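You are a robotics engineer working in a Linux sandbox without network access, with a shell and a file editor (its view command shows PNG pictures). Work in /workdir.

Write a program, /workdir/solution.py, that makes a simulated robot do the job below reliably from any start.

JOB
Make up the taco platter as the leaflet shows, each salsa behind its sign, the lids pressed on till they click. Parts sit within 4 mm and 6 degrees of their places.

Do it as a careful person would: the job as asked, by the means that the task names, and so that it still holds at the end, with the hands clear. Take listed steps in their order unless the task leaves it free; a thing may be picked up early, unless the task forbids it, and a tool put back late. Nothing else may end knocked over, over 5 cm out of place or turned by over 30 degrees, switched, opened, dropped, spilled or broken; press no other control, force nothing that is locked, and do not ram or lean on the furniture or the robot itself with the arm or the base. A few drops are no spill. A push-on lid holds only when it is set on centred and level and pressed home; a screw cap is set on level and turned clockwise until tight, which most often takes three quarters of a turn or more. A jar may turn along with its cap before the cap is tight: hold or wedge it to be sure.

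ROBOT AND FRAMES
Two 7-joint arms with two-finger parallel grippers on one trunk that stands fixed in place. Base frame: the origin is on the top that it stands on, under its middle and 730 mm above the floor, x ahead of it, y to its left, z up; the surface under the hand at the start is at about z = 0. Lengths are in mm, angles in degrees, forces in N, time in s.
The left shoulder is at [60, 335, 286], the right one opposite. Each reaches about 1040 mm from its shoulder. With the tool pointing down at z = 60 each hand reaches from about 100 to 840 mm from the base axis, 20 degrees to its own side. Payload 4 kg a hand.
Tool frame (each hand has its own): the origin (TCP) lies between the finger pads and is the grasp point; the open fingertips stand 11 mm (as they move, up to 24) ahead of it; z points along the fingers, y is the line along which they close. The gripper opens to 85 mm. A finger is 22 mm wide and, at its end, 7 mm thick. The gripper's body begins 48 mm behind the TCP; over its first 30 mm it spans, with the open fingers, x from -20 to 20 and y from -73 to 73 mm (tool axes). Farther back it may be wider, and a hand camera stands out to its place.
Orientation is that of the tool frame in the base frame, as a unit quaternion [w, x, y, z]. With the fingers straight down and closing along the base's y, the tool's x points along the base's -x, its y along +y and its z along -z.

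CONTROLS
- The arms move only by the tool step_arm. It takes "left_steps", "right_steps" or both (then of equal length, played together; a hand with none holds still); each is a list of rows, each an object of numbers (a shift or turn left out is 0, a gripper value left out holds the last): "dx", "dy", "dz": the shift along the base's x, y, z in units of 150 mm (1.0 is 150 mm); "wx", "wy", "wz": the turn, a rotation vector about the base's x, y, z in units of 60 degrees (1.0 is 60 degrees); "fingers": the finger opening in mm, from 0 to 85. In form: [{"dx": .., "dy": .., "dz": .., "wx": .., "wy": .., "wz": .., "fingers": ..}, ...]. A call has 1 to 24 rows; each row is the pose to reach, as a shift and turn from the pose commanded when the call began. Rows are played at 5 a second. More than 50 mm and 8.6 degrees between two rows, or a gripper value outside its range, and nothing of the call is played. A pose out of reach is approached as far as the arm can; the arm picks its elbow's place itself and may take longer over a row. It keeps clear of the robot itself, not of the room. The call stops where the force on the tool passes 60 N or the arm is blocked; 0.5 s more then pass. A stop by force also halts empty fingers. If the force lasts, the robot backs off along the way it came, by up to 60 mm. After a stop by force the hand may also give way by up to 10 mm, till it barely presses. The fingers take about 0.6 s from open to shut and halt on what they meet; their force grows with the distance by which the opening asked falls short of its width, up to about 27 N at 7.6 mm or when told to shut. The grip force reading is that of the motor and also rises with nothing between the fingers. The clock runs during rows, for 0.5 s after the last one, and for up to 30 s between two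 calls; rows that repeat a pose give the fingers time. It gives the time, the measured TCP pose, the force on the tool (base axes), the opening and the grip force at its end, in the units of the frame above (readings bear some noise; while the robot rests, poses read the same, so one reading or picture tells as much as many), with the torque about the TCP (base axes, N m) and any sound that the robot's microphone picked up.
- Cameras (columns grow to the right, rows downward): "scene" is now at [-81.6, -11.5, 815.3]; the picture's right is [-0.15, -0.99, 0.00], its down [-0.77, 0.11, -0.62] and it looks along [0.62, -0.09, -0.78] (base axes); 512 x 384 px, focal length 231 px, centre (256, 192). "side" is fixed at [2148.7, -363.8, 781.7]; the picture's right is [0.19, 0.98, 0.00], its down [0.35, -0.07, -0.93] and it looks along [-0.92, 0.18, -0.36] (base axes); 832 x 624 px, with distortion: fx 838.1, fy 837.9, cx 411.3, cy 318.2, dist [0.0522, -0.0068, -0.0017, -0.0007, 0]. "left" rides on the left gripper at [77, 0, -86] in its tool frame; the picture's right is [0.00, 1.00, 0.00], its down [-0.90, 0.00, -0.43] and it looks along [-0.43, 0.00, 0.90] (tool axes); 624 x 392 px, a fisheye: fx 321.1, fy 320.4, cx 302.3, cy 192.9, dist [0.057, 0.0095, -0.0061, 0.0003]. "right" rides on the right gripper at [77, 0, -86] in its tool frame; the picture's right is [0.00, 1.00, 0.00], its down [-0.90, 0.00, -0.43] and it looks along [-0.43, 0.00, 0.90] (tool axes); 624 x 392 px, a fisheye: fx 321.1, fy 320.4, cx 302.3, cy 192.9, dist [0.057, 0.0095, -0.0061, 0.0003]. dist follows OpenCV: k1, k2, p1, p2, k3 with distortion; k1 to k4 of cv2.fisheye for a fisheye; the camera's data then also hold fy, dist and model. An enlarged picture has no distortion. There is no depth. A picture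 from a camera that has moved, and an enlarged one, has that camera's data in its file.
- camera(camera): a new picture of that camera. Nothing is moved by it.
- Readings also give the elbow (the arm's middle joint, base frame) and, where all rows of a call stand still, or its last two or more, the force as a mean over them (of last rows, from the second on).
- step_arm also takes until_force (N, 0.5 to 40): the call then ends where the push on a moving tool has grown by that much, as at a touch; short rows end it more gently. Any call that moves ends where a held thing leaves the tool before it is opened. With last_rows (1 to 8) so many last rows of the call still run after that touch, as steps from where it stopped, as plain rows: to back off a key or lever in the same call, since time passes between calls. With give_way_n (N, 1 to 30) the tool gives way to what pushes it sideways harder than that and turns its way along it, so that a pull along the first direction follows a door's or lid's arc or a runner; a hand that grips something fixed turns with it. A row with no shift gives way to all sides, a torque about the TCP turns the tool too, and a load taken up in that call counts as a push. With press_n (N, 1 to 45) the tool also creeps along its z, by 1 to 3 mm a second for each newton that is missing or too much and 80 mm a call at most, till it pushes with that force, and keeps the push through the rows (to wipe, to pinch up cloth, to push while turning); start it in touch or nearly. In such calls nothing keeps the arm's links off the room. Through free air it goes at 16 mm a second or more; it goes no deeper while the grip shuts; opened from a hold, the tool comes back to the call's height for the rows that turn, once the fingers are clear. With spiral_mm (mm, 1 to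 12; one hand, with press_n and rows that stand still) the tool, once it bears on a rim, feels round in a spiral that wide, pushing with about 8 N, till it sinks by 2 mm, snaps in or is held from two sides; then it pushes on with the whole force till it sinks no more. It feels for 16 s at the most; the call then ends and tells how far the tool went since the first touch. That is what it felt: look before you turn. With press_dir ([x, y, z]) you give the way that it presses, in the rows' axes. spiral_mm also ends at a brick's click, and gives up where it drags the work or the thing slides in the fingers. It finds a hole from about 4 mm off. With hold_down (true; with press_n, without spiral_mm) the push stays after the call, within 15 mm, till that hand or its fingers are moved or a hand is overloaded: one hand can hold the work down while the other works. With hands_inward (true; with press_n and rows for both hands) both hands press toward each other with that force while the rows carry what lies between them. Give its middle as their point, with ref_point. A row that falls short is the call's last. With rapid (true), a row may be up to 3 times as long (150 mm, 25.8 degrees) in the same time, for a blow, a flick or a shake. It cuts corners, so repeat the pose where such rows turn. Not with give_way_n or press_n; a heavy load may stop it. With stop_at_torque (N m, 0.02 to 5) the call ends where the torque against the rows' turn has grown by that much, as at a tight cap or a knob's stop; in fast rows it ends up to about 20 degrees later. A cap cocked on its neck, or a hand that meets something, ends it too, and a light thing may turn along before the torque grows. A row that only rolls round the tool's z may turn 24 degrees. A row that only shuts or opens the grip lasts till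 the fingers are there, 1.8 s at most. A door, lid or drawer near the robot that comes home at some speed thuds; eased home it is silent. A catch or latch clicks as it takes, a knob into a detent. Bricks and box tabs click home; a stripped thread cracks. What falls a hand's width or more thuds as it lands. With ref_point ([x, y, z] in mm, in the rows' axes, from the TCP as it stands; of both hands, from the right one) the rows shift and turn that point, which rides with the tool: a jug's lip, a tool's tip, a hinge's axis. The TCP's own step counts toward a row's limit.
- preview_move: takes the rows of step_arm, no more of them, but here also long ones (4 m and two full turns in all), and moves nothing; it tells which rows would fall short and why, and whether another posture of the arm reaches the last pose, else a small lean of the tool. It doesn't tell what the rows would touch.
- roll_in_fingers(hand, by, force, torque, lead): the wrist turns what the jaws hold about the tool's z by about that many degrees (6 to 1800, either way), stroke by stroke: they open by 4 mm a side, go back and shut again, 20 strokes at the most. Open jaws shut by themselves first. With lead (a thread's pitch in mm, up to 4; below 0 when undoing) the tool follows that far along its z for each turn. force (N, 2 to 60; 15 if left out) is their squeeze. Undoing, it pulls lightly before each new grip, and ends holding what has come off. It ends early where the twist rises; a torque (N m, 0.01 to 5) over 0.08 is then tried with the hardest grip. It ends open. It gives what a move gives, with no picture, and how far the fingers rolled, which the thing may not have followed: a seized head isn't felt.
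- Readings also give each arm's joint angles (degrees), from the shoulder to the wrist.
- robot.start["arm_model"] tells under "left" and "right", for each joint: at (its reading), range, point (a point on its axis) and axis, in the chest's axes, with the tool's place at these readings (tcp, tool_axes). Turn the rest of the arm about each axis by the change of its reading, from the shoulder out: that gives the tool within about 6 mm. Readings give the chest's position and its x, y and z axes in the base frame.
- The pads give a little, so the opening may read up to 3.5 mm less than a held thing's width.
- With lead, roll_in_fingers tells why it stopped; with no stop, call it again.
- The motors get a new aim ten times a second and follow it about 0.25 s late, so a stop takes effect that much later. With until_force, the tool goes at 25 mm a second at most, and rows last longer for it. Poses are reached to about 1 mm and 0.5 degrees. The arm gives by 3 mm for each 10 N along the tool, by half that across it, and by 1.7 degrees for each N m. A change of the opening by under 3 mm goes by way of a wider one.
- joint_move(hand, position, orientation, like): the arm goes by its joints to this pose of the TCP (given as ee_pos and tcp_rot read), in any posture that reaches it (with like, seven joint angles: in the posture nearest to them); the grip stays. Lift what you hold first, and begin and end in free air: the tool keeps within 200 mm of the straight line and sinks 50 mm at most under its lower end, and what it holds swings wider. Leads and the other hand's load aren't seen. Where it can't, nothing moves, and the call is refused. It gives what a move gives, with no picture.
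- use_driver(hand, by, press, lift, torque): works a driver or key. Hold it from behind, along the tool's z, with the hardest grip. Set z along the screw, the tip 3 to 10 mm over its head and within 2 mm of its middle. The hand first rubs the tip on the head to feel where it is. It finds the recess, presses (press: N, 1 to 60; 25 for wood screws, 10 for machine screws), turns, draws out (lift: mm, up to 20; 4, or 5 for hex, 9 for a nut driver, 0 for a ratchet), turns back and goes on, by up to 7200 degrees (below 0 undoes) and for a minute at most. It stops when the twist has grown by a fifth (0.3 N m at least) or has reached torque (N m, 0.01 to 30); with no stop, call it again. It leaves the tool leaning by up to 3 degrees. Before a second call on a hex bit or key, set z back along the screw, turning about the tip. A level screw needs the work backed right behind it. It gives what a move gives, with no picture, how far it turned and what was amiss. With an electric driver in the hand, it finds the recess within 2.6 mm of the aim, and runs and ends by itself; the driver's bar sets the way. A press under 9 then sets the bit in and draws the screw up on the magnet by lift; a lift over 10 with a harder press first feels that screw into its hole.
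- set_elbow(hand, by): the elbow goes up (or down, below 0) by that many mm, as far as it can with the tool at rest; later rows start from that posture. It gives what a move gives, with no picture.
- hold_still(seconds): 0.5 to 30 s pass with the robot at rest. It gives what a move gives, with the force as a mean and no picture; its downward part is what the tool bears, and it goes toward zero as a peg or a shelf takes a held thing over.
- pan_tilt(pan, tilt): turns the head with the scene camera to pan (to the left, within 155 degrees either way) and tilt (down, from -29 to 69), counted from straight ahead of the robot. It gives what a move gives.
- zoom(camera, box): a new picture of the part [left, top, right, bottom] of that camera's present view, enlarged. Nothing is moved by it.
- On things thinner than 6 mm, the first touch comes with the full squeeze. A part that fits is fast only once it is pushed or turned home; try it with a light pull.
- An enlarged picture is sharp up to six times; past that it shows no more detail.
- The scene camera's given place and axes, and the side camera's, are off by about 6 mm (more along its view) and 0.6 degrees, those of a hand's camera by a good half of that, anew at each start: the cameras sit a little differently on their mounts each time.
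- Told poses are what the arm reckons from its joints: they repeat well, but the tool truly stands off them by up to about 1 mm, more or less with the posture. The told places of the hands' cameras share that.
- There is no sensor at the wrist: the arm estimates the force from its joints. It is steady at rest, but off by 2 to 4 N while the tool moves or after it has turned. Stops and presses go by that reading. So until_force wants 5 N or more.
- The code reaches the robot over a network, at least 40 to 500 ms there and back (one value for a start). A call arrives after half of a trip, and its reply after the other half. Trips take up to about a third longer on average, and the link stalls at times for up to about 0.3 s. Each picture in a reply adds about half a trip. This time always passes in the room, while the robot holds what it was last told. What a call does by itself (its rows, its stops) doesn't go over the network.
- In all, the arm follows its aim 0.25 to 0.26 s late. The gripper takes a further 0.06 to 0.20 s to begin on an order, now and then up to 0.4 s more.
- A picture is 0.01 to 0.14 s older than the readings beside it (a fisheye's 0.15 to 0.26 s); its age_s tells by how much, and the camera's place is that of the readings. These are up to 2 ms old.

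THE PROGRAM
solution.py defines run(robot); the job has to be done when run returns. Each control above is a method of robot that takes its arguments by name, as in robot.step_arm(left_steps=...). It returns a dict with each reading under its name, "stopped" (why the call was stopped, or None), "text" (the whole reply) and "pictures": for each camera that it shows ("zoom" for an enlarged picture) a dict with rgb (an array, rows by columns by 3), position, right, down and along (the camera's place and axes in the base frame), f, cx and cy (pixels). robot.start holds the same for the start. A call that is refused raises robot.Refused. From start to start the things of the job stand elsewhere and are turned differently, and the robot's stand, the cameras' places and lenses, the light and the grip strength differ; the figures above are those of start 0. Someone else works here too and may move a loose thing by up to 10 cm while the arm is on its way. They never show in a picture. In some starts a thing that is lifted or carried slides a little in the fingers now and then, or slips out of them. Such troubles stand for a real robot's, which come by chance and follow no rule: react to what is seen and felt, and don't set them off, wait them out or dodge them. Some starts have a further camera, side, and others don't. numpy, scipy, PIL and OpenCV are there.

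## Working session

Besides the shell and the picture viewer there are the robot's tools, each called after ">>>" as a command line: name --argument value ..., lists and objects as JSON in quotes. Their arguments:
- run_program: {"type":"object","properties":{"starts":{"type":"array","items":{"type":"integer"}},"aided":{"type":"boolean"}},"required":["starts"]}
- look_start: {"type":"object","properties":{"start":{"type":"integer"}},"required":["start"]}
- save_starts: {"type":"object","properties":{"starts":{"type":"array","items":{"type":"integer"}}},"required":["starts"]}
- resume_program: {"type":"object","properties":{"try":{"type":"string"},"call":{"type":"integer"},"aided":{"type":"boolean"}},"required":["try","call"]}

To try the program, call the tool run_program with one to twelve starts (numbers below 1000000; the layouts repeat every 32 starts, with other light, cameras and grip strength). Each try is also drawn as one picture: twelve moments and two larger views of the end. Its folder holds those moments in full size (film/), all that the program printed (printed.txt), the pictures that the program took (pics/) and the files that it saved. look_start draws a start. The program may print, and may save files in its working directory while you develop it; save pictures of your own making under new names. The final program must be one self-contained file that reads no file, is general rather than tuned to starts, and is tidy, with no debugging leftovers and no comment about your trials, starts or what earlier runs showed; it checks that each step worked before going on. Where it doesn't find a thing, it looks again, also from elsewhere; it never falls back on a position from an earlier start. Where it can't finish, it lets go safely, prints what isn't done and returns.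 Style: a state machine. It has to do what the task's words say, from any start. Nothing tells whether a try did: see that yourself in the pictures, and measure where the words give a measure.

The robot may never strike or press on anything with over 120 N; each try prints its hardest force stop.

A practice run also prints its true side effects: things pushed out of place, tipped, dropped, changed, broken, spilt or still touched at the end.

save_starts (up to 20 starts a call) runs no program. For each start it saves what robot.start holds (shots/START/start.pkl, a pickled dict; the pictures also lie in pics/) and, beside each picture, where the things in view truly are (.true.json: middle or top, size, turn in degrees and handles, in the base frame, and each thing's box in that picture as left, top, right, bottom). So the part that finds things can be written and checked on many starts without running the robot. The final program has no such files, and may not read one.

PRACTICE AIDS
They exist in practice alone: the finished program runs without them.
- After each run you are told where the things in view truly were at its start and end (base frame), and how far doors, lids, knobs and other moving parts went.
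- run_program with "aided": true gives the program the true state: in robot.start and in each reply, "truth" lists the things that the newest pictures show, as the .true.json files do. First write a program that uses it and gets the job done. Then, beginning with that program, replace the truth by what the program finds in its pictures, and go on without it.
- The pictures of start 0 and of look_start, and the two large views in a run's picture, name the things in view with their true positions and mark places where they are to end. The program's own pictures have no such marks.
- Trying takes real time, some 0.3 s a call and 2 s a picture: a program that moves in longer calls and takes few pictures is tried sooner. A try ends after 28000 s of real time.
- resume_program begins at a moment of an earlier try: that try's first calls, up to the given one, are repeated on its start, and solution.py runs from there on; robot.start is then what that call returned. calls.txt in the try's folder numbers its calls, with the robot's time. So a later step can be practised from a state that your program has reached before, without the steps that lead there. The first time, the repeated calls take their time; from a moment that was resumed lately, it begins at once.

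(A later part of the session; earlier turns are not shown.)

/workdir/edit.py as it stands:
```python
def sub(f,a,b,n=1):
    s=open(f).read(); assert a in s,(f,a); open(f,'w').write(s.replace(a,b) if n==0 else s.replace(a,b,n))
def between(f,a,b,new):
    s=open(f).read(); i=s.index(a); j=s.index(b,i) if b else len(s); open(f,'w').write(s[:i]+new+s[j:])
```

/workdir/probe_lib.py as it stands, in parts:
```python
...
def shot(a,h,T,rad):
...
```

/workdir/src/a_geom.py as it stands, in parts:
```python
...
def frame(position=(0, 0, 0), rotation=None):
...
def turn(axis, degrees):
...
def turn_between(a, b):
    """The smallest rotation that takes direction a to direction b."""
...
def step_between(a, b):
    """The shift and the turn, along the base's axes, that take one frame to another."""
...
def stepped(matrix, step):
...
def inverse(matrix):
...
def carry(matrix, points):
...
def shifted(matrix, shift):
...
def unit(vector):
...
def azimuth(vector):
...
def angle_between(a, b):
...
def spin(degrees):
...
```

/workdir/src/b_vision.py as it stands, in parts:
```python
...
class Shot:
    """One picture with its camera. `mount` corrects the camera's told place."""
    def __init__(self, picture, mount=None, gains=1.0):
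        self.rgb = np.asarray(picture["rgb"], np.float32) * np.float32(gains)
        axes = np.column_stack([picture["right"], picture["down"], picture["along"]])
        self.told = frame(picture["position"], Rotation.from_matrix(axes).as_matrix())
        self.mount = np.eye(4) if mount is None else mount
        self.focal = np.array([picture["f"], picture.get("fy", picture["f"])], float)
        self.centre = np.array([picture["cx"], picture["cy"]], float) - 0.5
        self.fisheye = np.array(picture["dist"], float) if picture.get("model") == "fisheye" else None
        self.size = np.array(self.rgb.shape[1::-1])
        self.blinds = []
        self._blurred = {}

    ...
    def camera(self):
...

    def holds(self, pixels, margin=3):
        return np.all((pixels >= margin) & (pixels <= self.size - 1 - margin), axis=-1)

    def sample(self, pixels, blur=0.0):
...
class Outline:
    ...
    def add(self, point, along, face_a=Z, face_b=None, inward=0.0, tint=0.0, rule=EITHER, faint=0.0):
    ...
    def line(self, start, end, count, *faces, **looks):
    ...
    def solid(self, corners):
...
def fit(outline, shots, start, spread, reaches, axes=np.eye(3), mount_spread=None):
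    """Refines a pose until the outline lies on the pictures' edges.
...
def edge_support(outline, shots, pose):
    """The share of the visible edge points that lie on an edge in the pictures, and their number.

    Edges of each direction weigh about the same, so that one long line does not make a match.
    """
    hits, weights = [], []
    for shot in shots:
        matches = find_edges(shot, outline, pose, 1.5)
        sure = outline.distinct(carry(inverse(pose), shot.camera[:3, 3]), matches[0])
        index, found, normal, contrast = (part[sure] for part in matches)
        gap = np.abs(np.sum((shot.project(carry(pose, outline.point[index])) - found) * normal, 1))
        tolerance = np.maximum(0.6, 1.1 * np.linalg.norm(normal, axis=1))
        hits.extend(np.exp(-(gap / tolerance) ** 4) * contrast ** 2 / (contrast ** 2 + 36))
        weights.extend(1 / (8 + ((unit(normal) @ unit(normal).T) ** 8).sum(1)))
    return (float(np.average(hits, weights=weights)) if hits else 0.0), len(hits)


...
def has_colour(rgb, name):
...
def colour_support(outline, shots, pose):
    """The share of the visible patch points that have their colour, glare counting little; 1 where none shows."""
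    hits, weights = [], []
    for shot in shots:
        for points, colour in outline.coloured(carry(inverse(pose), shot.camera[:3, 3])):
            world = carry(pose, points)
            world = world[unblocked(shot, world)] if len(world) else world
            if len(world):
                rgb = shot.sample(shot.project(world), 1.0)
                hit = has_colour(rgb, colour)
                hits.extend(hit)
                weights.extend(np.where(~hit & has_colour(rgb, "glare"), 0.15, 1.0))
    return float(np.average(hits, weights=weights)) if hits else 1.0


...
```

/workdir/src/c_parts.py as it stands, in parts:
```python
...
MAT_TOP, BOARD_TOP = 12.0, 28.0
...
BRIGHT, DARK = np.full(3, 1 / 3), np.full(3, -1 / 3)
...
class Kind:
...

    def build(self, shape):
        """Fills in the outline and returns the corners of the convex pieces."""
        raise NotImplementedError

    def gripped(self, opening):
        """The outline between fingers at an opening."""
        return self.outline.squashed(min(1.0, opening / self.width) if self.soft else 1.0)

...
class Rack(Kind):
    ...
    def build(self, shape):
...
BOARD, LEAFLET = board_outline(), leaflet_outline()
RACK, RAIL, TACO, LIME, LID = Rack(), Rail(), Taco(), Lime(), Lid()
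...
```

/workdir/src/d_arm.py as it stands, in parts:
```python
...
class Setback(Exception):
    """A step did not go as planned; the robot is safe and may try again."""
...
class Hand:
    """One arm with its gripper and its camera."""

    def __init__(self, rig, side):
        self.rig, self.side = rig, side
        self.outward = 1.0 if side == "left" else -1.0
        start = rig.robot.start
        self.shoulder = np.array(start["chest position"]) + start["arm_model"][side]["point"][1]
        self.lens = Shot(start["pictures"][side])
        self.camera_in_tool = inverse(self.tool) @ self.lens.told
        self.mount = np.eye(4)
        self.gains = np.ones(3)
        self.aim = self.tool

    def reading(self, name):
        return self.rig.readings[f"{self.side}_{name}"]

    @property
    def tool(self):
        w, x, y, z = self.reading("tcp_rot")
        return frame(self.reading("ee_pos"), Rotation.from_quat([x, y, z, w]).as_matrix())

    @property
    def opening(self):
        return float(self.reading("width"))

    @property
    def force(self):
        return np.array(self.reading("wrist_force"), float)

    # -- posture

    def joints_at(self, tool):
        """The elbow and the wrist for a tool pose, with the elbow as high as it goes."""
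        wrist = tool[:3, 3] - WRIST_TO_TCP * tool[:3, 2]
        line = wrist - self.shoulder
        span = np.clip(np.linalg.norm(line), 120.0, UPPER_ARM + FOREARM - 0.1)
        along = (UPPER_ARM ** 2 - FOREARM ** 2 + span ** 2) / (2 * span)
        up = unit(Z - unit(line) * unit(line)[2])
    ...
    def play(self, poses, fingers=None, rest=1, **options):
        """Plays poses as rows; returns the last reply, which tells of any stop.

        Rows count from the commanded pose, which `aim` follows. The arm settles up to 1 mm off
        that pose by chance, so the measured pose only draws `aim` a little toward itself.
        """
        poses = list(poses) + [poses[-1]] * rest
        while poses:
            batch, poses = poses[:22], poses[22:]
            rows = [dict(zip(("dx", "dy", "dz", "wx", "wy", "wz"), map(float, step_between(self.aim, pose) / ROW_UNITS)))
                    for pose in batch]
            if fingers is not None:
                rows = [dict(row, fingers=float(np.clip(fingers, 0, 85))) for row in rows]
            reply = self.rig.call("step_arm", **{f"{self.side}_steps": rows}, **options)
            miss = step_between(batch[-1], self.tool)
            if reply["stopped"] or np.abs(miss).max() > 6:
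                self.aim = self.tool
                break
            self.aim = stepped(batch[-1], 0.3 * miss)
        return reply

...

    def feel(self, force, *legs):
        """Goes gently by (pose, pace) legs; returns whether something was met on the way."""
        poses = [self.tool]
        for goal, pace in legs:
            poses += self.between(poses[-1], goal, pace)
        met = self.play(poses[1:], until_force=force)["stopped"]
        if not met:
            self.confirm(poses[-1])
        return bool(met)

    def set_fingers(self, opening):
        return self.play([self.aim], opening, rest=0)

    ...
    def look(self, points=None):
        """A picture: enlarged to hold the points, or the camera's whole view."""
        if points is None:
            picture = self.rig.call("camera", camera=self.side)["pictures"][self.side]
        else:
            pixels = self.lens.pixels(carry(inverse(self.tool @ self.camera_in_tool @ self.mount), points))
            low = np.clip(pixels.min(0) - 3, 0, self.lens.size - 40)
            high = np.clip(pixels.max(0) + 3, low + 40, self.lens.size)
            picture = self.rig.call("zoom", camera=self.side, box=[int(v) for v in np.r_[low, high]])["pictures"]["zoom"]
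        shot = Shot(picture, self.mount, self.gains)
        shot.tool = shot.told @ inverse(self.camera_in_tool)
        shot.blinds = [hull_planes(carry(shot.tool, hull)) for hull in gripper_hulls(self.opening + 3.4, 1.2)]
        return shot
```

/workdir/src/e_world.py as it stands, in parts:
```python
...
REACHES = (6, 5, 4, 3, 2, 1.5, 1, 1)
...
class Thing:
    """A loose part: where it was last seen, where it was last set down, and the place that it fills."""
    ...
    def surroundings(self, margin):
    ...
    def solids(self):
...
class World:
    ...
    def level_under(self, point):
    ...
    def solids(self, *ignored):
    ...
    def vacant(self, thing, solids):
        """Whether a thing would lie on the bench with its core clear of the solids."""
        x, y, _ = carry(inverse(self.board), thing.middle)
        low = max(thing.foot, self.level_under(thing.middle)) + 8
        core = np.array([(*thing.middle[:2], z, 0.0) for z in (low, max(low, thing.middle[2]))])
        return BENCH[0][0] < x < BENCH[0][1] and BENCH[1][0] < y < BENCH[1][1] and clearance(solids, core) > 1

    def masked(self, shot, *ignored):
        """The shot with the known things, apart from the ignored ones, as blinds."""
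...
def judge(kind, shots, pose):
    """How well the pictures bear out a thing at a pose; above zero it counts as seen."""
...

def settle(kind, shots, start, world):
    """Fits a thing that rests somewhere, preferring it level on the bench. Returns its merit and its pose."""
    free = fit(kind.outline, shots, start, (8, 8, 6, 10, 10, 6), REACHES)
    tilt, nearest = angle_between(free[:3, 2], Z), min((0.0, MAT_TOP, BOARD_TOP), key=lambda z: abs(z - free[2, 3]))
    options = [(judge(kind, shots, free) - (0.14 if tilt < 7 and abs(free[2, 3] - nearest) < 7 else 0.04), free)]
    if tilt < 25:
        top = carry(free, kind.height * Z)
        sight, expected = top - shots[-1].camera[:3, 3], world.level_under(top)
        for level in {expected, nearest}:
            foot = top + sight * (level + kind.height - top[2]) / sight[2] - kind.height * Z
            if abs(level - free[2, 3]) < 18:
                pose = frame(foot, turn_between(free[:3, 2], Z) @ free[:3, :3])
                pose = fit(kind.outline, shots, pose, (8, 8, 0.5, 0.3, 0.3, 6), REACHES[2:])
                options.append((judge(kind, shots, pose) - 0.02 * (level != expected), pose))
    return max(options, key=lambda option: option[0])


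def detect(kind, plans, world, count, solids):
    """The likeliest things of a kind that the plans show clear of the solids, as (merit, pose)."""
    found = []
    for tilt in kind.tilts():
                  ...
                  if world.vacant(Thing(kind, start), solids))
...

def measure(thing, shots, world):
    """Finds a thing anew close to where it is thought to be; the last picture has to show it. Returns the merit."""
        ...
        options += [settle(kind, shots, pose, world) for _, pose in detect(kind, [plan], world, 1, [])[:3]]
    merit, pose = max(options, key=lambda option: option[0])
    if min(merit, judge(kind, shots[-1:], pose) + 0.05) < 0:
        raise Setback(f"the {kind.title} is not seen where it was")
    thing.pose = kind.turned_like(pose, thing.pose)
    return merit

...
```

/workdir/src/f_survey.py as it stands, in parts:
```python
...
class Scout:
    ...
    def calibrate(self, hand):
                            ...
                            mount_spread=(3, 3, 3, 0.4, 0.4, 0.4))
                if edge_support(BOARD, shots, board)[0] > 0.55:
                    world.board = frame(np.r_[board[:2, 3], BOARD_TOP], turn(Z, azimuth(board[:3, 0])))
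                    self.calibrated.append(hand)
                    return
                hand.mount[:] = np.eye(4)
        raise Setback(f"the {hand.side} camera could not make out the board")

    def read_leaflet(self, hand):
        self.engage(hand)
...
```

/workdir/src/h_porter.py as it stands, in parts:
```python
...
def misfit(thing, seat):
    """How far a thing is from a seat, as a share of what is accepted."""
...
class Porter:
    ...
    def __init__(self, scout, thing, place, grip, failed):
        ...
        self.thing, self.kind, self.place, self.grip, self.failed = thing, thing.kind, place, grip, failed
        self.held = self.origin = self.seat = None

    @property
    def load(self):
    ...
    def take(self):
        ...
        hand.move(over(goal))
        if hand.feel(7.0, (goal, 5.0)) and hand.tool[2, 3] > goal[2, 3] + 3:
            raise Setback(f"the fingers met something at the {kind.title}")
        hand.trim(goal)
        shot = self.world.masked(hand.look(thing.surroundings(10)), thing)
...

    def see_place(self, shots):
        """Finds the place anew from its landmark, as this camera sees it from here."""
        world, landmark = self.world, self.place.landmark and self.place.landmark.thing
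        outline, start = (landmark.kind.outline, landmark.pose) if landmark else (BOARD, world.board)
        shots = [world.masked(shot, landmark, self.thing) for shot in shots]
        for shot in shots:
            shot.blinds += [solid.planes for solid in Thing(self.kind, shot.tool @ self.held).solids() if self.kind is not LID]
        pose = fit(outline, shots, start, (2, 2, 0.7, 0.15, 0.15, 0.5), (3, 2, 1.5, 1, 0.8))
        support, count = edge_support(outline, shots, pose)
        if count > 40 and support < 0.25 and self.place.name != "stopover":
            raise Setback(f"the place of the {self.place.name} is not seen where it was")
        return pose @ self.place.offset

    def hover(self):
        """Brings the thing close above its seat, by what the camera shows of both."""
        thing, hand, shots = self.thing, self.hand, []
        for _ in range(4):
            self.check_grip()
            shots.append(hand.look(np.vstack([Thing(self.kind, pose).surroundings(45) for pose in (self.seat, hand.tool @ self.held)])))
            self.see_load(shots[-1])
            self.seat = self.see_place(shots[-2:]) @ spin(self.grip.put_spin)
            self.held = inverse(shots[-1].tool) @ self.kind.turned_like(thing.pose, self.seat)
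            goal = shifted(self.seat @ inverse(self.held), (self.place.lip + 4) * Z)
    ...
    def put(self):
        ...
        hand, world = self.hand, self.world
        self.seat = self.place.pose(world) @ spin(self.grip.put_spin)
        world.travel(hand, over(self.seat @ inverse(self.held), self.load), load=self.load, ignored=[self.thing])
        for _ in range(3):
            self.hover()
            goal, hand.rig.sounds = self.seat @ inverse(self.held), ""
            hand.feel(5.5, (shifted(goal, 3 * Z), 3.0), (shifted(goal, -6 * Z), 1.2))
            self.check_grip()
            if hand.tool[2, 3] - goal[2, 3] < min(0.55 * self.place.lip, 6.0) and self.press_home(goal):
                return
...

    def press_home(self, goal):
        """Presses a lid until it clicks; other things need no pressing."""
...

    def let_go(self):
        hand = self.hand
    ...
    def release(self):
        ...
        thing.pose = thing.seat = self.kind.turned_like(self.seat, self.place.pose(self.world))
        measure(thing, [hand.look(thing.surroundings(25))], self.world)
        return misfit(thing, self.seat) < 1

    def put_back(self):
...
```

View /workdir/view/a.png

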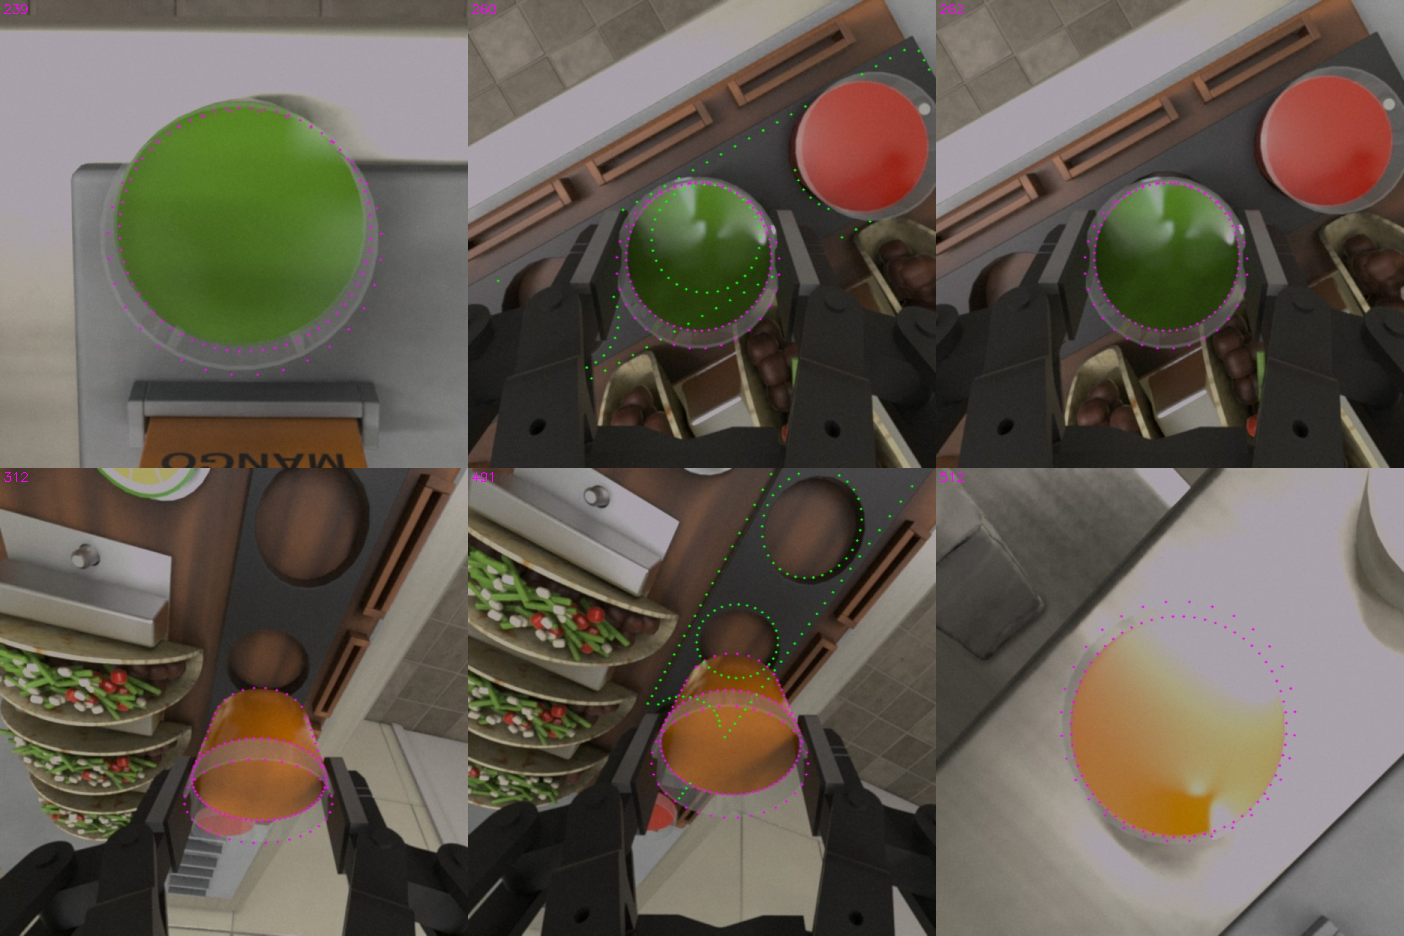

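```bash
cd /workdir; python - <<'E'
import glob,pickle,numpy as np
np.set_printoptions(precision=2,suppress=True)
seen=set()
for R in sorted(glob.glob('runs/*_start*')):
    L=sorted(glob.glob(R+'/pics/*.look')+glob.glob(R+'/look*.look'))
    g={}
    for f in L[-60:]+L[8:30]:
        d=pickle.load(open(f,'rb'))
        if abs(d['gains'][0]-1)>1e-6: g[d['side']]=d['gains']
    k=R.split('start')[1]
    if g and k not in seen and len(g)==2: seen.add(k); print(R,g)
E
grep -n -A14 "red sign\|orange sign\|white sign" runs/021_start33/dbg.txt | sed -n '60,150p' | cut -c1-140; du -sh runs; df -h /workdir | tail -1
```

```text
runs/008_start2 {'right': array([0.96, 0.92, 0.94]), 'left': array([0.85, 0.82, 0.85])}
runs/018_start33 {'left': array([1.05, 1.06, 1.11]), 'right': array([1.05, 1.05, 1.1 ])}
runs/018_start36 {'right': array([0.92, 0.94, 1.02]), 'left': array([1.09, 1.1 , 1.17])}
runs/018_start37 {'left': array([0.91, 0.93, 1.02]), 'right': array([1.  , 0.98, 1.07])}
runs/018_start38 {'right': array([1.19, 1.23, 1.31]), 'left': array([0.66, 0.63, 0.67])}
runs/021_start35 {'left': array([0.87, 0.85, 0.86]), 'right': array([0.99, 1.06, 1.13])}
runs/021_start44 {'right': array([0.79, 0.83, 0.9 ]), 'left': array([1.05, 1.13, 1.26])}
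runs/021_start52 {'left': array([0.94, 0.93, 0.96]), 'right': array([0.91, 0.88, 0.94])}
297-  load 414 [-0.   0.1  0.1  0.1 -0.   0. ] sup 0.95 | red salsa sign d=[-0.7  0.3 -0.9] tilt 0.3/1
298-  place [-0.1 -0.1  0.3 -0.   0.  -0.1] [ 0.78 91.  ]
299-  seated [ 0.1  0.3 -1.3] [-0.7 -0.1  2.7] [ 0.1  0.3 -1.3]  True
300-RELEASE @ 416 t 636
301:  measure 419 red sign [-0.1  0.1 -0.1 -0.   1.2  0. ] merit 0.50 | red salsa sign d=[0.  0.1 0.3] tilt 1.3/0
302-CHOOSE @ 419 t 640 green sign cpu 0.1
303-APPROACH @ 419 t 640
304-  measure 422 green sign [-0.1  0.1 -0.   0.  -0.   0.1] merit 0.53 | green salsa sign d=[-0.6  0.1 -0. ] tilt 0.0/0
305-  measure 425 green sign [ 0.1  0.3 -0.1 -0.  -0.  -0. ] merit 0.51 | green salsa sign d=[-0.6  0.4 -0.2] tilt 0.0/0
306-TAKE @ 425 t 648
307-  grip left lean 26.0 cost 8.8 0.0 0.0 9.0 6.0 green sign
308-  width 50.0 35.8
309-PUT @ 430 t 656
310-  load 432 [ 0.4  0.1 -0.1 -0.   0.2  0. ] sup 0.85 | green salsa sign d=[-1.5  0.1 -1. ] tilt 0.3/0
311-  place [-0.7  0.3  0.2 -0.  -0.  -0.2] [  0.84 128.  ]
312-  load 434 [ 0.  0. -0. -0. -0.  0.] sup 0.93 | green salsa sign d=[-0.3  0.7 -0.8] tilt 0.2/0
313-  place [ 0.1  0.4  0.2 -0.  -0.  -0.1] [  0.44 116.  ]
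314-  load 436 [ 0.1  0.  -0.  -0.  -0.1  0. ] sup 0.93 | green salsa sign d=[-0.5  0.6 -1.2] tilt 0.2/0
315-  place [ 0.2  0.8  0.2  0.  -0.  -0.1] [  0.61 116.  ]
--
321:CHOOSE @ 445 t 674 orange sign cpu 0.1
322-APPROACH @ 445 t 674
323:  measure 447 orange sign [-0.9 -0.3 -0.1 -0.   0.  -0. ] merit 0.54 | orange salsa sign d=[-0.4 -0.4 -0. ] tilt 0.0/0
324:  measure 450 orange sign [-0.   0.5  0.1 -0.  -0.  -0. ] merit 0.53 | orange salsa sign d=[-0.4  0.1  0.1] tilt 0.0/0
325-TAKE @ 450 t 680
326:  grip left lean 21.0 cost 4.2 0.0 0.0 9.0 6.0 orange sign
327-  width 50.0 35.4
328-PUT @ 457 t 690
329-  load 459 [ 0.7  0.3 -0.3  0.   0.3 -0. ] sup 0.97 | orange salsa sign d=[-1.1  1.  -0.4] tilt 0.1/0
330-  place [-0.5  1.  -0.3 -0.   0.  -0.1] [  0.87 120.  ]
331-  load 462 [-0.2  0.  -0.2  0.   0.2 -0. ] sup 0.98 | orange salsa sign d=[-1.2  0.2 -0.4] tilt 0.3/0
332-  place [-0.3  0.9 -0.4 -0.   0.  -0.1] [ 0.66 95.  ]
333-  load 466 [-0.1  0.  -0.1  0.   0.1 -0. ] sup 0.98 | orange salsa sign d=[-1.2  0.  -0.9] tilt 0.4/0
334-  place [-0.   0.5  0.2 -0.  -0.  -0.2] [ 0.82 96.  ]
335-  load 471 [ 0.2  0.  -0.1  0.  -0.2  0. ] sup 0.98 | orange salsa sign d=[-1.4  0.6 -0.9] tilt 0.4/1
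336-  place [-0.1  0.5  0.2 -0.  -0.  -0.2] [ 0.72 95.  ]
337-  seated [ 0.3  0.4 -0.4] [0.  0.6 2.4] [ 0.3  0.4 -0.4]  True
338-RELEASE @ 475 t 712
339:  measure 478 orange sign [ 0.  -0.2  0.   0.   7.1 -0.1] merit 0.54 | orange salsa sign d=[ 0.2 -0.6  0. ] tilt 7.1/9
340:CHOOSE @ 478 t 714 orange sign cpu 0.3
341-APPROACH @ 478 t 714
342:  measure 480 orange sign [-0.   0.8 -0.  -0.  -0.1  0.1] merit 0.54 | orange salsa sign d=[ 0.2  0.2 -0. ] tilt 7.0/9
343:  measure 483 orange sign [-0.   0.  -0.1  0.   0.2 -0. ] merit 0.53 | orange salsa sign d=[ 0.2  0.2 -0.2] tilt 7.2/9
344-TAKE @ 483 t 719
345:  grip left lean 32.0 cost 5.8 0.0 0.0 6.0 9.0 orange sign
346-  width 50.0 35.1
347-PUT @ 489 t 727
348-  load 492 [-0.1  0.1 -0.3 -0.1  1.9  0. ] sup 0.98 | orange salsa sign d=[-0.5  0.2 -0.7] tilt 2.0/2
349-  place [-0.   0.6  0.3  0.  -0.  -0.2] [ 0.89 98.  ]
350-  load 496 [ 0.1  0.   0.  -0.  -0.1  0. ] sup 0.99 | orange salsa sign d=[-0.7  1.1 -0.7] tilt 0.1/0
351-  place [-0.1  0.7  0.2  0.  -0.  -0.2] [ 0.83 85.  ]
352-  load 498 [-0.  0.  0. -0. -0.  0.] sup 0.98 | orange salsa sign d=[-0.8  1.1 -0.8] tilt 0.1/0
353-  place [-0.1  0.8  0.   0.   0.  -0.1] [ 0.83 85.  ]
354-  load 500 [ 0.  0.  0. -0. -0.  0.] sup 0.98 | orange salsa sign d=[-0.8  1.1 -0.9] tilt 0.1/0
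355-  place [-0.1  0.7  0.1  0.   0.  -0.1] [ 0.83 85.  ]
356-  seated [ 0.6 -0.3 -0.3] [ 0.7 -0.8 -0.2] [ 0.6 -0.3 -0.3]  True
357-RELEASE @ 502 t 741
358:  measure 505 orange sign [-0.   0.  -0.  -0.  -0.4 -0.1] merit 0.53 | orange salsa sign d=[-0.7  0.8  0.1] tilt 0.4/0
359:CHOOSE @ 505 t 744 white sign cpu 0.1
360-APPROACH @ 505 t 744
361:  measure 507 white sign [ 0.2  0.3 -0.   0.  -0.   0.1] merit 0.54 | white salsa sign d=[-0.3  0.3 -0. ] tilt 0.0/0
362:  measure 510 white sign [-0.1  0.5  0.   0.   0.  -0. ] merit 0.52 | white salsa sign d=[-0.3  0.8 -0. ] tilt 0.0/0
363-TAKE @ 510 t 750
364:  grip left lean 16.0 cost 3.2 0.0 0.0 9.0 6.0 white sign
365-  width 50.0 35.8
366-PUT @ 516 t 760
367-  load 518 [ 0.7  0.3 -0.3 -0.   0.1 -0. ] sup 0.90 | white salsa sign d=[-1.2  0.2 -0.2] tilt 0.2/0
368-  place [ 0.   0.1  0.3 -0.   0.  -0.2] [  0.8 139. ]
369-  load 521 [-0.1  0.  -0.1  0.   0.2 -0. ] sup 0.97 | white salsa sign d=[-0.5  0.7 -0. ] tilt 0.4/0
370-  place [ 0.1  0.2  0.2 -0.  -0.  -0.1] [ 0.59 73.  ]
371-  load 523 [-0.   0.  -0.1  0.   0.1 -0. ] sup 0.97 | white salsa sign d=[-0.5  0.6 -1. ] tilt 0.4/0
372-  place [ 0.2  0.3  0.2 -0.  -0.  -0.1] [ 0.66 71.  ]
373-  load 525 [-0.   0.  -0.1  0.   0.1 -0. ] sup 0.96 | white salsa sign d=[-1.6  0.8 -0.8] tilt 0.0/1
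374-  place [ 0.1  0.4  0.2 -0.  -0.  -0.1] [ 0.7 70. ]
375-  seated [-0.1  0.  -0.8] [-0.8  1.6  3. ] [-0.1  0.  -0.8]  True
376-RELEASE @ 527 t 772
377:  measure 530 white sign [ 0.   0.4 -0.  -0.   7.5 -0.1] merit 0.54 | white salsa sign d=[ 0.5  1.  -0. ] tilt 7.5/9
378:CHOOSE @ 530 t 775 white sign cpu 0.1
379-APPROACH @ 530 t 775
380:  measure 532 white sign [ 0.  -0.1  0.   0.   0.3  0. ] merit 0.55 | white salsa sign d=[ 0.6  0.9 -0. ] tilt 7.8/9
381:  measure 535 white sign [ 0.   0.   0.1 -0.  -0.2  0. ] merit 0.45 | white salsa sign d=[0.5 0.9 0.1] tilt 7.6/9
382-TAKE @ 535 t 779
383:  grip left lean 26.0 cost 5.7 0.0 0.0 6.0 6.0 white sign
384-  width 50.0 35.0
385-PUT @ 540 t 787
386-  load 542 [-0.5  0.1 -0.7 -0.3  1.7 -0.1] sup 0.94 | white salsa sign d=[-0.7  0.4 -0.5] tilt 1.9/1
387-  place [ 0.1  0.8  0.3  0.  -0.  -0.1] [  0.93 142.  ]
388-  load 544 [-0.   0.1 -0.  -0.  -0.1  0. ] sup 0.98 | white salsa sign d=[-0.8  0.5 -1.1] tilt 0.3/0
389-  place [ 0.2  0.8  0.4  0.  -0.  -0.1] [ 0.63 82.  ]
390-  load 546 [ 0.   0.  -0.  -0.  -0.1  0. ] sup 0.98 | white salsa sign d=[-0.6  0.4 -1. ] tilt 0.2/0
391-  place [ 0.2  0.5  0.1  0.  -0.  -0.1] [ 0.69 83.  ]
3.7G	runs
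/dev/vda        252G  5.3G   76G   7% /
```

```bash
cd /workdir; awk '$1>=203 && $1<=216' runs/021_start35/log.txt | cut -c1-150; grep -h "seated.*snap\|seated.*False" runs/021_*/dbg.txt; grep -h -B1 -A1 "snap" runs/021_start33/log.txt | cut -c1-330 | sed 's/elb.*\] j \[[^]]*\]//' | head -8
```

```text
204 399.6 step_arm l 5 {} [763.8, -182.9, 91.9] F [-2.6, -0.2, 0.0] w 52.5 33.0 elb [341.  68. 457.] j [ 44.  66.  16.  51. -16.  22.  -1.] None []
206 401.6 step_arm l 2 {} [764.0, -182.7, 91.4] F [-2.5, -0.1, 0.3] w 52.5 33.2 elb [341.  68. 457.] j [ 44.  66.  16.  51. -16.  22.  -1.] None []
208 403.7 step_arm l 2 {} [764.7, -184.9, 90.8] F [-2.1, -0.5, 0.2] w 52.5 33.5 elb [341.  66. 454.] j [ 44.  66.  16.  51. -16.  23.  -1.] None []
210 405.6 step_arm l 2 {} [764.7, -184.9, 91.1] F [-2.3, -0.7, 0.2] w 52.5 32.8 elb [341.  67. 455.] j [ 44.  66.  16.  51. -16.  23.  -1.] None []
211 409.5 step_arm l 15 {'until_force': 5.5} [765.2, -185.7, 73.9] F [1.1, 0.7, 3.6] w 52.5 33.3 elb [344.  64. 445.] j [ 44.  68.  16.  51. -16.  20.
212 411.8 step_arm l 7 {} [764.3, -185.1, 133.2] F [1.4, 0.8, 0.2] w 52.5 32.9 elb [334.  73. 475.] j [ 44.  63.  17.  49. -15.  27.  -2.] None []
213 416.5 step_arm l 22 {'until_force': 5.5} [764.3, -185.5, 74.0] F [-0.9, -0.5, -0.6] w 52.5 33.2 elb [345.  65. 445.] j [ 44.  68.  16.  51. -15.  
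214 418.0 step_arm l 1 {} [764.5, -184.7, 74.3] F [-1.3, -0.1, -0.9] w 71.9 0.0 elb [345.  65. 446.] j [ 44.  67.  15.  51. -15.  21.  -2.] None []
215 420.1 step_arm l 6 {} [764.2, -184.1, 121.2] F [-2.3, -0.4, -0.8] w 71.9 0.0 elb [337.  72. 471.] j [ 44.  64.  16.  50. -14.  26.  -2.] None []
216 421.9 step_arm l 5 {} [763.8, -183.9, 139.9] F [-1.4, 0.3, -1.1] w 71.9 0.1 elb [333.  75. 479.] j [ 44.  62.  16.  50. -14.  28.  -2.] None []
  seated [0.1 0.2 0.9] [ 0.8 -1.1  0.6] [0.1 0.2 0.9] snap True
  seated [0.4 0.1 0.9] [-0.2  0.9  2. ] [0.4 0.1 0.9] snap True
  seated [0.4 0.1 0.3] [-1.7  0.1  0.2] [0.4 0.1 0.3] snap True
  seated [ 0.2 -0.3 -0.3] [ 0.1 -0.1  0.5] [ 0.2 -0.3 -0.3] snap True
  seated [-0.   0.1  0.1] [ 1.5 -0.7  1.3] [-0.   0.1  0.1] snap True
  seated [-0.   0.3  0.6] [-0.5  1.   1.8] [-0.   0.3  0.6] snap True
  seated [-0.  -0.   0.5] [-0.2  1.1  1.1] [-0.  -0.   0.5] snap True
  seated [ 0.1 -0.2 -0.1] [ 0.5 -0.3  2.2] [ 0.1 -0.2 -0.1] snap True
  seated [ 0.  -0.5  0.1] [0.8 2.5 1.6] [ 0.  -0.5  0.1] snap True
  seated [0.2 0.3 0.7] [-1.7  0.1  2. ] [0.2 0.3 0.7] snap True
  seated [ 1.  -0.4  0.2] [-1.1 -0.4  0.4] [ 1.  -0.4  0.2] snap True
  seated [ 0.9 -0.2 -0.5] [-1.8  1.4  1.5] [ 0.9 -0.2 -0.5] snap True
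298 466.5 step_arm r 2 {} [718.3, -138.7, 98.1] F [0.2, -0.2, 1.1] w 58.5 36.8  None []
299 469.4 step_arm r 13 {'until_force': 5.5} [718.8, -138.8, 85.6] F [0.8, -1.1, 0.6] w 58.5 37.0  stopped in row 11 (right hand): the force on the tool changed by as much as was asked; the commanded pose now lies on the row's line, as far along as the tool got ['hear
300 470.4 step_arm r 1 {} [718.7, -138.8, 85.3] F [1.0, -1.1, -0.3] w 76.5 0.0  None []
--
317 494.9 step_arm r 2 {} [713.0, -61.8, 98.1] F [-0.2, 0.9, 0.6] w 58.5 37.7  None []
318 497.4 step_arm r 13 {'until_force': 5.5} [713.6, -62.2, 85.5] F [-0.2, 0.9, 2.0] w 58.5 38.1  stopped in row 9 (right hand): the force on the tool changed by as much as was asked; the commanded pose now lies on the row's line, as far along as the tool got ['heard:
319 498.9 step_arm r 1 {} [713.6, -62.2, 85.5] F [0.2, 0.8, 1.0] w 70.4 0.1  None []
--
```

```bash
cd /workdir; awk '$1==211 || $1==213' runs/021_start35/log.txt | cut -c100-400; sed -n 130,143p runs/021_start35/dbg.txt | cut -c1-150; python - <<'E'
import pickle
s=pickle.load(open('shots/3/start.pkl','rb')); print(s['arm_model']['left']['range']); print(s.keys())
E
```

```text
b [344.  64. 445.] j [ 44.  68.  16.  51. -16.  20.  -1.] None []
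 elb [345.  65. 445.] j [ 44.  68.  16.  51. -15.  21.  -2.] stopped in row 19 (left hand): the force on the tool changed by as much as was asked; the commanded pose now lies on the row's line, as far along as the tool got []
TAKE @ 196 t 382
  grip left lean 43.0 cost 7.1 0 330 9.0 9.0 red cup
  width 52.5 33.2
PUT @ 201 t 393
  load 203 [-0.4 -0.2  0.2  0.1 -0.2 -0. ] sup 0.80 | red salsa cup d=[1.  0.7 0.5] tilt 0.3/0
  place [-0.3  0.6  0.1 -0.  -0.  -0. ] [ 0.18 88.  ]
  load 205 [-0.1 -0.1  0.3  0.  -0.1 -0. ] sup 0.84 | red salsa cup d=[0.7 0.5 0.2] tilt 0.1/0
  place [ 0.1  0.4  0.2 -0.   0.   0.3] [ 0.24 69.  ]
  load 207 [-0.1 -0.   0.3  0.  -0.1 -0. ] sup 0.86 | red salsa cup d=[0.6 0.5 1.3] tilt 0.1/0
  place [ 0.2 -1.4  0.4 -0.  -0.   0.2] [ 0.33 69.  ]
  load 209 [-0.   0.   0.3 -0.  -0.   0. ] sup 0.88 | red salsa cup d=[0.5 0.5 1.7] tilt 0.0/0
  place [ 0.2 -1.6  0.3 -0.  -0.   0.2] [ 0.24 70.  ]
  SETBACK the left arm fell short
RECOVER @ 211 t 410
[[-175.0, 175.0], [-126.0, 126.0], [-175.0, 175.0], [2.0, 145.0], [-175.0, 175.0], [-117.0, 117.0], [-175.0, 175.0]]
dict_keys(['stopped', 'text', 't', 'left_ee_pos', 'left_tcp_rot', 'left_wrist_force', 'left_ft_torque', 'left_width', 'left_finger_force', 'left_joint angles', 'left_elbow', 'right_ee_pos', 'right_tcp_rot', 'right_wrist_force', 'right_ft_torque', 'right_width', 'right_finger_force', 'right_joint angles', 'right_elbow', 'chest position', 'chest axes', 'head pan, tilt', 'pictures', 'arm_model'])
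```

```bash
cd /workdir; cp -r src src_021; cat > e1.py <<'E'
from edit import *
B,C,D,E,F,H,I=['src/'+n+'.py' for n in('b_vision','c_parts','d_arm','e_world','f_survey','h_porter','i_job')]
# saturation
sub(B,'''        self.rgb = np.asarray(picture["rgb"], np.float32) * np.float32(gains)
''','''        self.rgb = np.asarray(picture["rgb"], np.float32) * np.float32(gains)
        self.ceiling = 240 * np.float32(gains)
''')
sub(B,'''    def holds(self, pixels''','''    def burnt(self, rgb):
        """Which of the picture's colours have a channel at the camera's limit."""
        return np.any(rgb >= self.ceiling, axis=-1)

    def holds(self, pixels''')
sub(B,'''        tolerance = np.maximum(0.6, 1.1 * np.linalg.norm(normal, axis=1))
''','''        tolerance = np.maximum(0.6, 1.1 * np.linalg.norm(normal, axis=1))
        if len(index):
            beside = found[:, None] + unit(normal)[:, None] * np.array([[-3.0], [3.0]])
            tolerance *= 1 + 0.7 * shot.burnt(shot.sample(beside)).any(axis=1)
''')
sub(B,'''    Edges of each direction weigh about the same, so that one long line does not make a match.
''','''    Edges of each direction weigh about the same, so that one long line does not make a match.
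    Overexposed faces bleed over their edges, which are therefore allowed more play.
''')
sub(B,'''np.where(~hit & has_colour(rgb, "glare"), 0.15, 1.0)''','''np.where(~hit & (has_colour(rgb, "glare") | shot.burnt(rgb)), 0.15, 1.0)''')
# rail tint
sub(C,'''    def build(self, shape):
        for side in (-1, 1):
            shape.line((side * 29.9, -162, 14.2), (side * 29.9, 162, 14.2), 44, Z, inward=-side * X, tint=DARK)
            shape.line((-30, side * 162, 14.2), (30, side * 162, 14.2), 12, Z, inward=-side * Y, tint=DARK)
            shape.line((side * 29.9, -162, 0), (side * 29.9, 162, 0), 44, side * X, inward=Z, tint=DARK)
''','''    def build(self, shape):
        slate = (-1.3, 0, 0.6)
        for side in (-1, 1):
            shape.line((side * 29.9, -162, 14.2), (side * 29.9, 162, 14.2), 44, Z, inward=-side * X, tint=slate)
            shape.line((-30, side * 162, 14.2), (30, side * 162, 14.2), 12, Z, inward=-side * Y, tint=slate)
            shape.line((side * 29.9, -162, 0), (side * 29.9, 162, 0), 44, side * X, inward=Z, tint=slate)
''')
# one frame for camera and tool
sub(D,'''        self.lens = Shot(start["pictures"][side])
''','''        self.offset = np.zeros(3)
        self.lens = Shot(start["pictures"][side])
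''')
sub(D,'''frame(self.reading("ee_pos"), Rot''','''frame(self.reading("ee_pos") + self.offset, Rot''')
sub(D,'''    """One arm with its gripper and its camera."""''','''    """One arm with its gripper and its camera. `offset` makes its readings agree with the other arm's."""''')
sub(D,'''        shot.tool = shot.told @ inverse(self.camera_in_tool)
''','''        shot.tool = frame(self.tool[:3, 3], shot.told[:3, :3] @ self.camera_in_tool[:3, :3].T)
        shot.told = shot.tool @ self.camera_in_tool
''')
sub(D,'''            if reply["stopped"] or np.abs(miss).max() > 6:
                self.aim = self.tool
                break
''','''            if reply["stopped"] or np.abs(miss).max() > 6:
                self.aim = batch[-1] if options and not reply["stopped"] else self.tool
                break
''')
between(D,'    def feel(','    def set_fingers','''    def feel(self, force, *legs):
        """Goes gently by (pose, pace) legs until something is met, and ends barely pressing on it."""
        poses = [self.tool]
        for goal, pace in legs:
            poses += self.between(poses[-1], goal, pace)
        stopped = self.play(poses[1:], until_force=force)["stopped"]
        if not stopped and np.linalg.norm(step_between(poses[-1], self.tool)[:3]) > 3:
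            self.play([self.tool])

''')
sub(H,'''        if hand.feel(7.0, (goal, 5.0)) and hand.tool[2, 3] > goal[2, 3] + 3:
''','''        hand.feel(7.0, (goal, 5.0))
        if hand.tool[2, 3] > goal[2, 3] + 3:
''')
sub(F,'''                if edge_support(BOARD, shots, board)[0] > 0.55:
                    world.board = frame(np.r_[board[:2, 3], BOARD_TOP], turn(Z, azimuth(board[:3, 0])))
                    self.calibrated.append(hand)
                    return
''','''                if edge_support(BOARD, shots, board)[0] > 0.5:
                    return self.agree(hand, frame(np.r_[board[:2, 3], BOARD_TOP], turn(Z, azimuth(board[:3, 0]))))
''')
sub(F,'''    def read_leaflet''','''    def agree(self, hand, board):
        """Takes the board as the first hand finds it, and shifts the second hand's readings to match."""
        if self.calibrated:
            hand.offset = self.world.board[:3, 3] - board[:3, 3]
            hand.aim = shifted(hand.aim, hand.offset)
            board = stepped(board, step_between(board, self.world.board) * (1, 1, 1, 0.5, 0.5, 0.5))
        self.world.board = board
        self.calibrated.append(hand)

    def read_leaflet''')
# settle / measure
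between(E,'def settle(','def detect(','''def settle(kind, shots, start, world):
    """Fits a thing that rests somewhere, preferring it level on the bench. Returns its merit and its pose."""
    free = fit(kind.outline, shots, start, (8, 8, 6, 10, 10, 6), REACHES)
    tilt, nearest = angle_between(free[:3, 2], Z), min((0.0, MAT_TOP, BOARD_TOP), key=lambda z: abs(z - free[2, 3]))
    options = [(0.14 if tilt < 7 and abs(free[2, 3] - nearest) < 7 else 0.04, free)]
    if tilt < 25:
        top = carry(free, kind.height * Z)
        sight, expected = top - shots[-1].camera[:3, 3], world.level_under(top)
        for level in {expected, nearest}:
            foot = top + sight * (level + kind.height - top[2]) / sight[2] - kind.height * Z
            if abs(level - free[2, 3]) < 18:
                pose = frame(foot, turn_between(free[:3, 2], Z) @ free[:3, :3])
                options.append((0.06 * (level != expected), fit(kind.outline, shots, pose, (8, 8, 0.5, 0.3, 0.3, 6), REACHES[2:])))
    doubt, merit, pose = max(((doubt, judge(kind, shots, pose), pose) for doubt, pose in options),
                             key=lambda option: option[1] - option[0])
    return merit - min(doubt, 0.04), pose


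''')
sub(E,'''    merit, pose = max(options, key=lambda option: option[0])
    if min(merit, judge(kind, shots[-1:], pose) + 0.05) < 0:
        raise''','''    merit, pose = max(options, key=lambda option: option[0])
    if len(shots) > 1:
        pose = fit(kind.outline, shots[-1:], pose, (1, 1, 0.3, 0.2, 0.2, 0.3), (2, 1.5, 1, 1))
    if min(merit + 0.1 * (len(shots) > 1), judge(kind, shots[-1:], pose) + 0.05) < 0:
        raise''')
sub(E,'''        low = max(thing.foot, self.level_under(thing.middle)) + 8
''','''        level = self.level_under(thing.middle)
        low = max(thing.foot, level) + (16 if level == BOARD_TOP else 8)
''')
# place from board and landmark
between(H,'    def see_place(','    def hover(','''    def see_place(self, shots):
        """Finds the place anew from the board and its landmark, as this camera sees them from here."""
        world, landmark = self.world, self.place.landmark and self.place.landmark.thing

        def refit(outline, start, spread, *ignored):
            views = [world.masked(shot, self.thing, *ignored) for shot in shots]
            for view in views if self.kind is not LID else ():
                view.blinds += [solid.planes for solid in Thing(self.kind, view.tool @ self.held).solids()]
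            pose = fit(outline, views, start, spread, (3, 2, 1.5, 1, 0.8))
            support, count = edge_support(outline, views, pose)
            return (pose if support > 0.25 else start), (support > 0.25 or count < 40)

        pose, seen = refit(BOARD, world.board, (2, 2, 0.7, 0.15, 0.15, 0.5))
        if landmark:
            start = pose @ inverse(world.board) @ landmark.pose
            pose, seen_too = refit(landmark.kind.outline, start, (1.5, 1.5, 0.5, 0.15, 0.15, 0.4), landmark)
            seen = seen or seen_too
        if not seen and self.place.name != "stopover":
            raise Setback(f"the place of the {self.place.name} is not seen where it was")
        return pose @ self.place.offset

''')
sub(H,'''(shifted(goal, -6 * Z), 1.2))''','''(shifted(goal, -9 * Z), 1.2))''')
between(H,'    def press_home(','    def let_go(','''    @property
    def clicked(self):
        return self.kind is LID and any(word in self.hand.rig.sounds for word in ("snap", "click"))

    def press_home(self, goal):
        """Presses a lid until it clicks; other things need no pressing."""
        if self.kind is not LID or self.place.landmark is None:
            return True
        for force in (8.0, 14.0, 22.0, 32.0):
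            if not self.clicked:
                self.hand.feel(force, (shifted(goal, -(8 + 0.6 * force) * Z), 1.5))
        return self.clicked

''')
sub(H,'''            if hand.tool[2, 3] - goal[2, 3] < min(0.55 * self.place.lip, 6.0) and self.press_home(goal):''',
'''            if self.clicked or hand.tool[2, 3] - goal[2, 3] < min(0.55 * self.place.lip, 6.0) and self.press_home(goal):''')
sub(H,'''            goal, hand.rig.sounds = self.seat @ inverse(self.held), ""
''','''            goal = self.seat @ inverse(self.held)
''')
sub(H,'''        self.seat = self.place.pose(world) @ spin(self.grip.put_spin)
        world.travel''','''        self.seat = self.place.pose(world) @ spin(self.grip.put_spin)
        world.travel''')
sub(H,'''        self.held = self.origin = self.seat = None
''','''        self.held = self.origin = self.seat = None
        self.hand.rig.sounds = ""
''')
sub(H,'''        measure(thing, [hand.look(thing.surroundings(25))], self.world)
        return misfit(thing, self.seat) < 1
''','''        if not self.clicked:
            measure(thing, [hand.look(thing.surroundings(25))], self.world)
        return misfit(thing, self.seat) < 1
''')
E
python e1.py; grep -n "heard" runs/021_start33/log.txt | sed 's/.*\[.heard/heard/' | sort | uniq -c; grep -h "  call" runs/0[12]*/dbg.txt | sed 's/  call [0-9]* //' | cut -c1-40,150-300| sort | uniq -c | sort -rn | head -20
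```

```text
      4 heard: snap']
      7 stopped in row 11 (left hand): the forcethe tool got snap
      3 stopped in row 10 (right hand): the forc the tool got snap
      2 stopped in row 9 (right hand): the forcethe tool got snap
      2 stopped in row 9 (left hand): the force he tool got snap
      2 stopped in row 8 (right hand): the arm w
      2 stopped in row 12 (left hand): the forcethe tool got snap
      2 stopped in row 10 (left hand): the forcethe tool got snap
      1 stopped in row 8 (right hand): the held 
      1 stopped in row 13 (right hand): the held
      1 stopped in row 11 (right hand): the forc the tool got snap
      1 None snap
```

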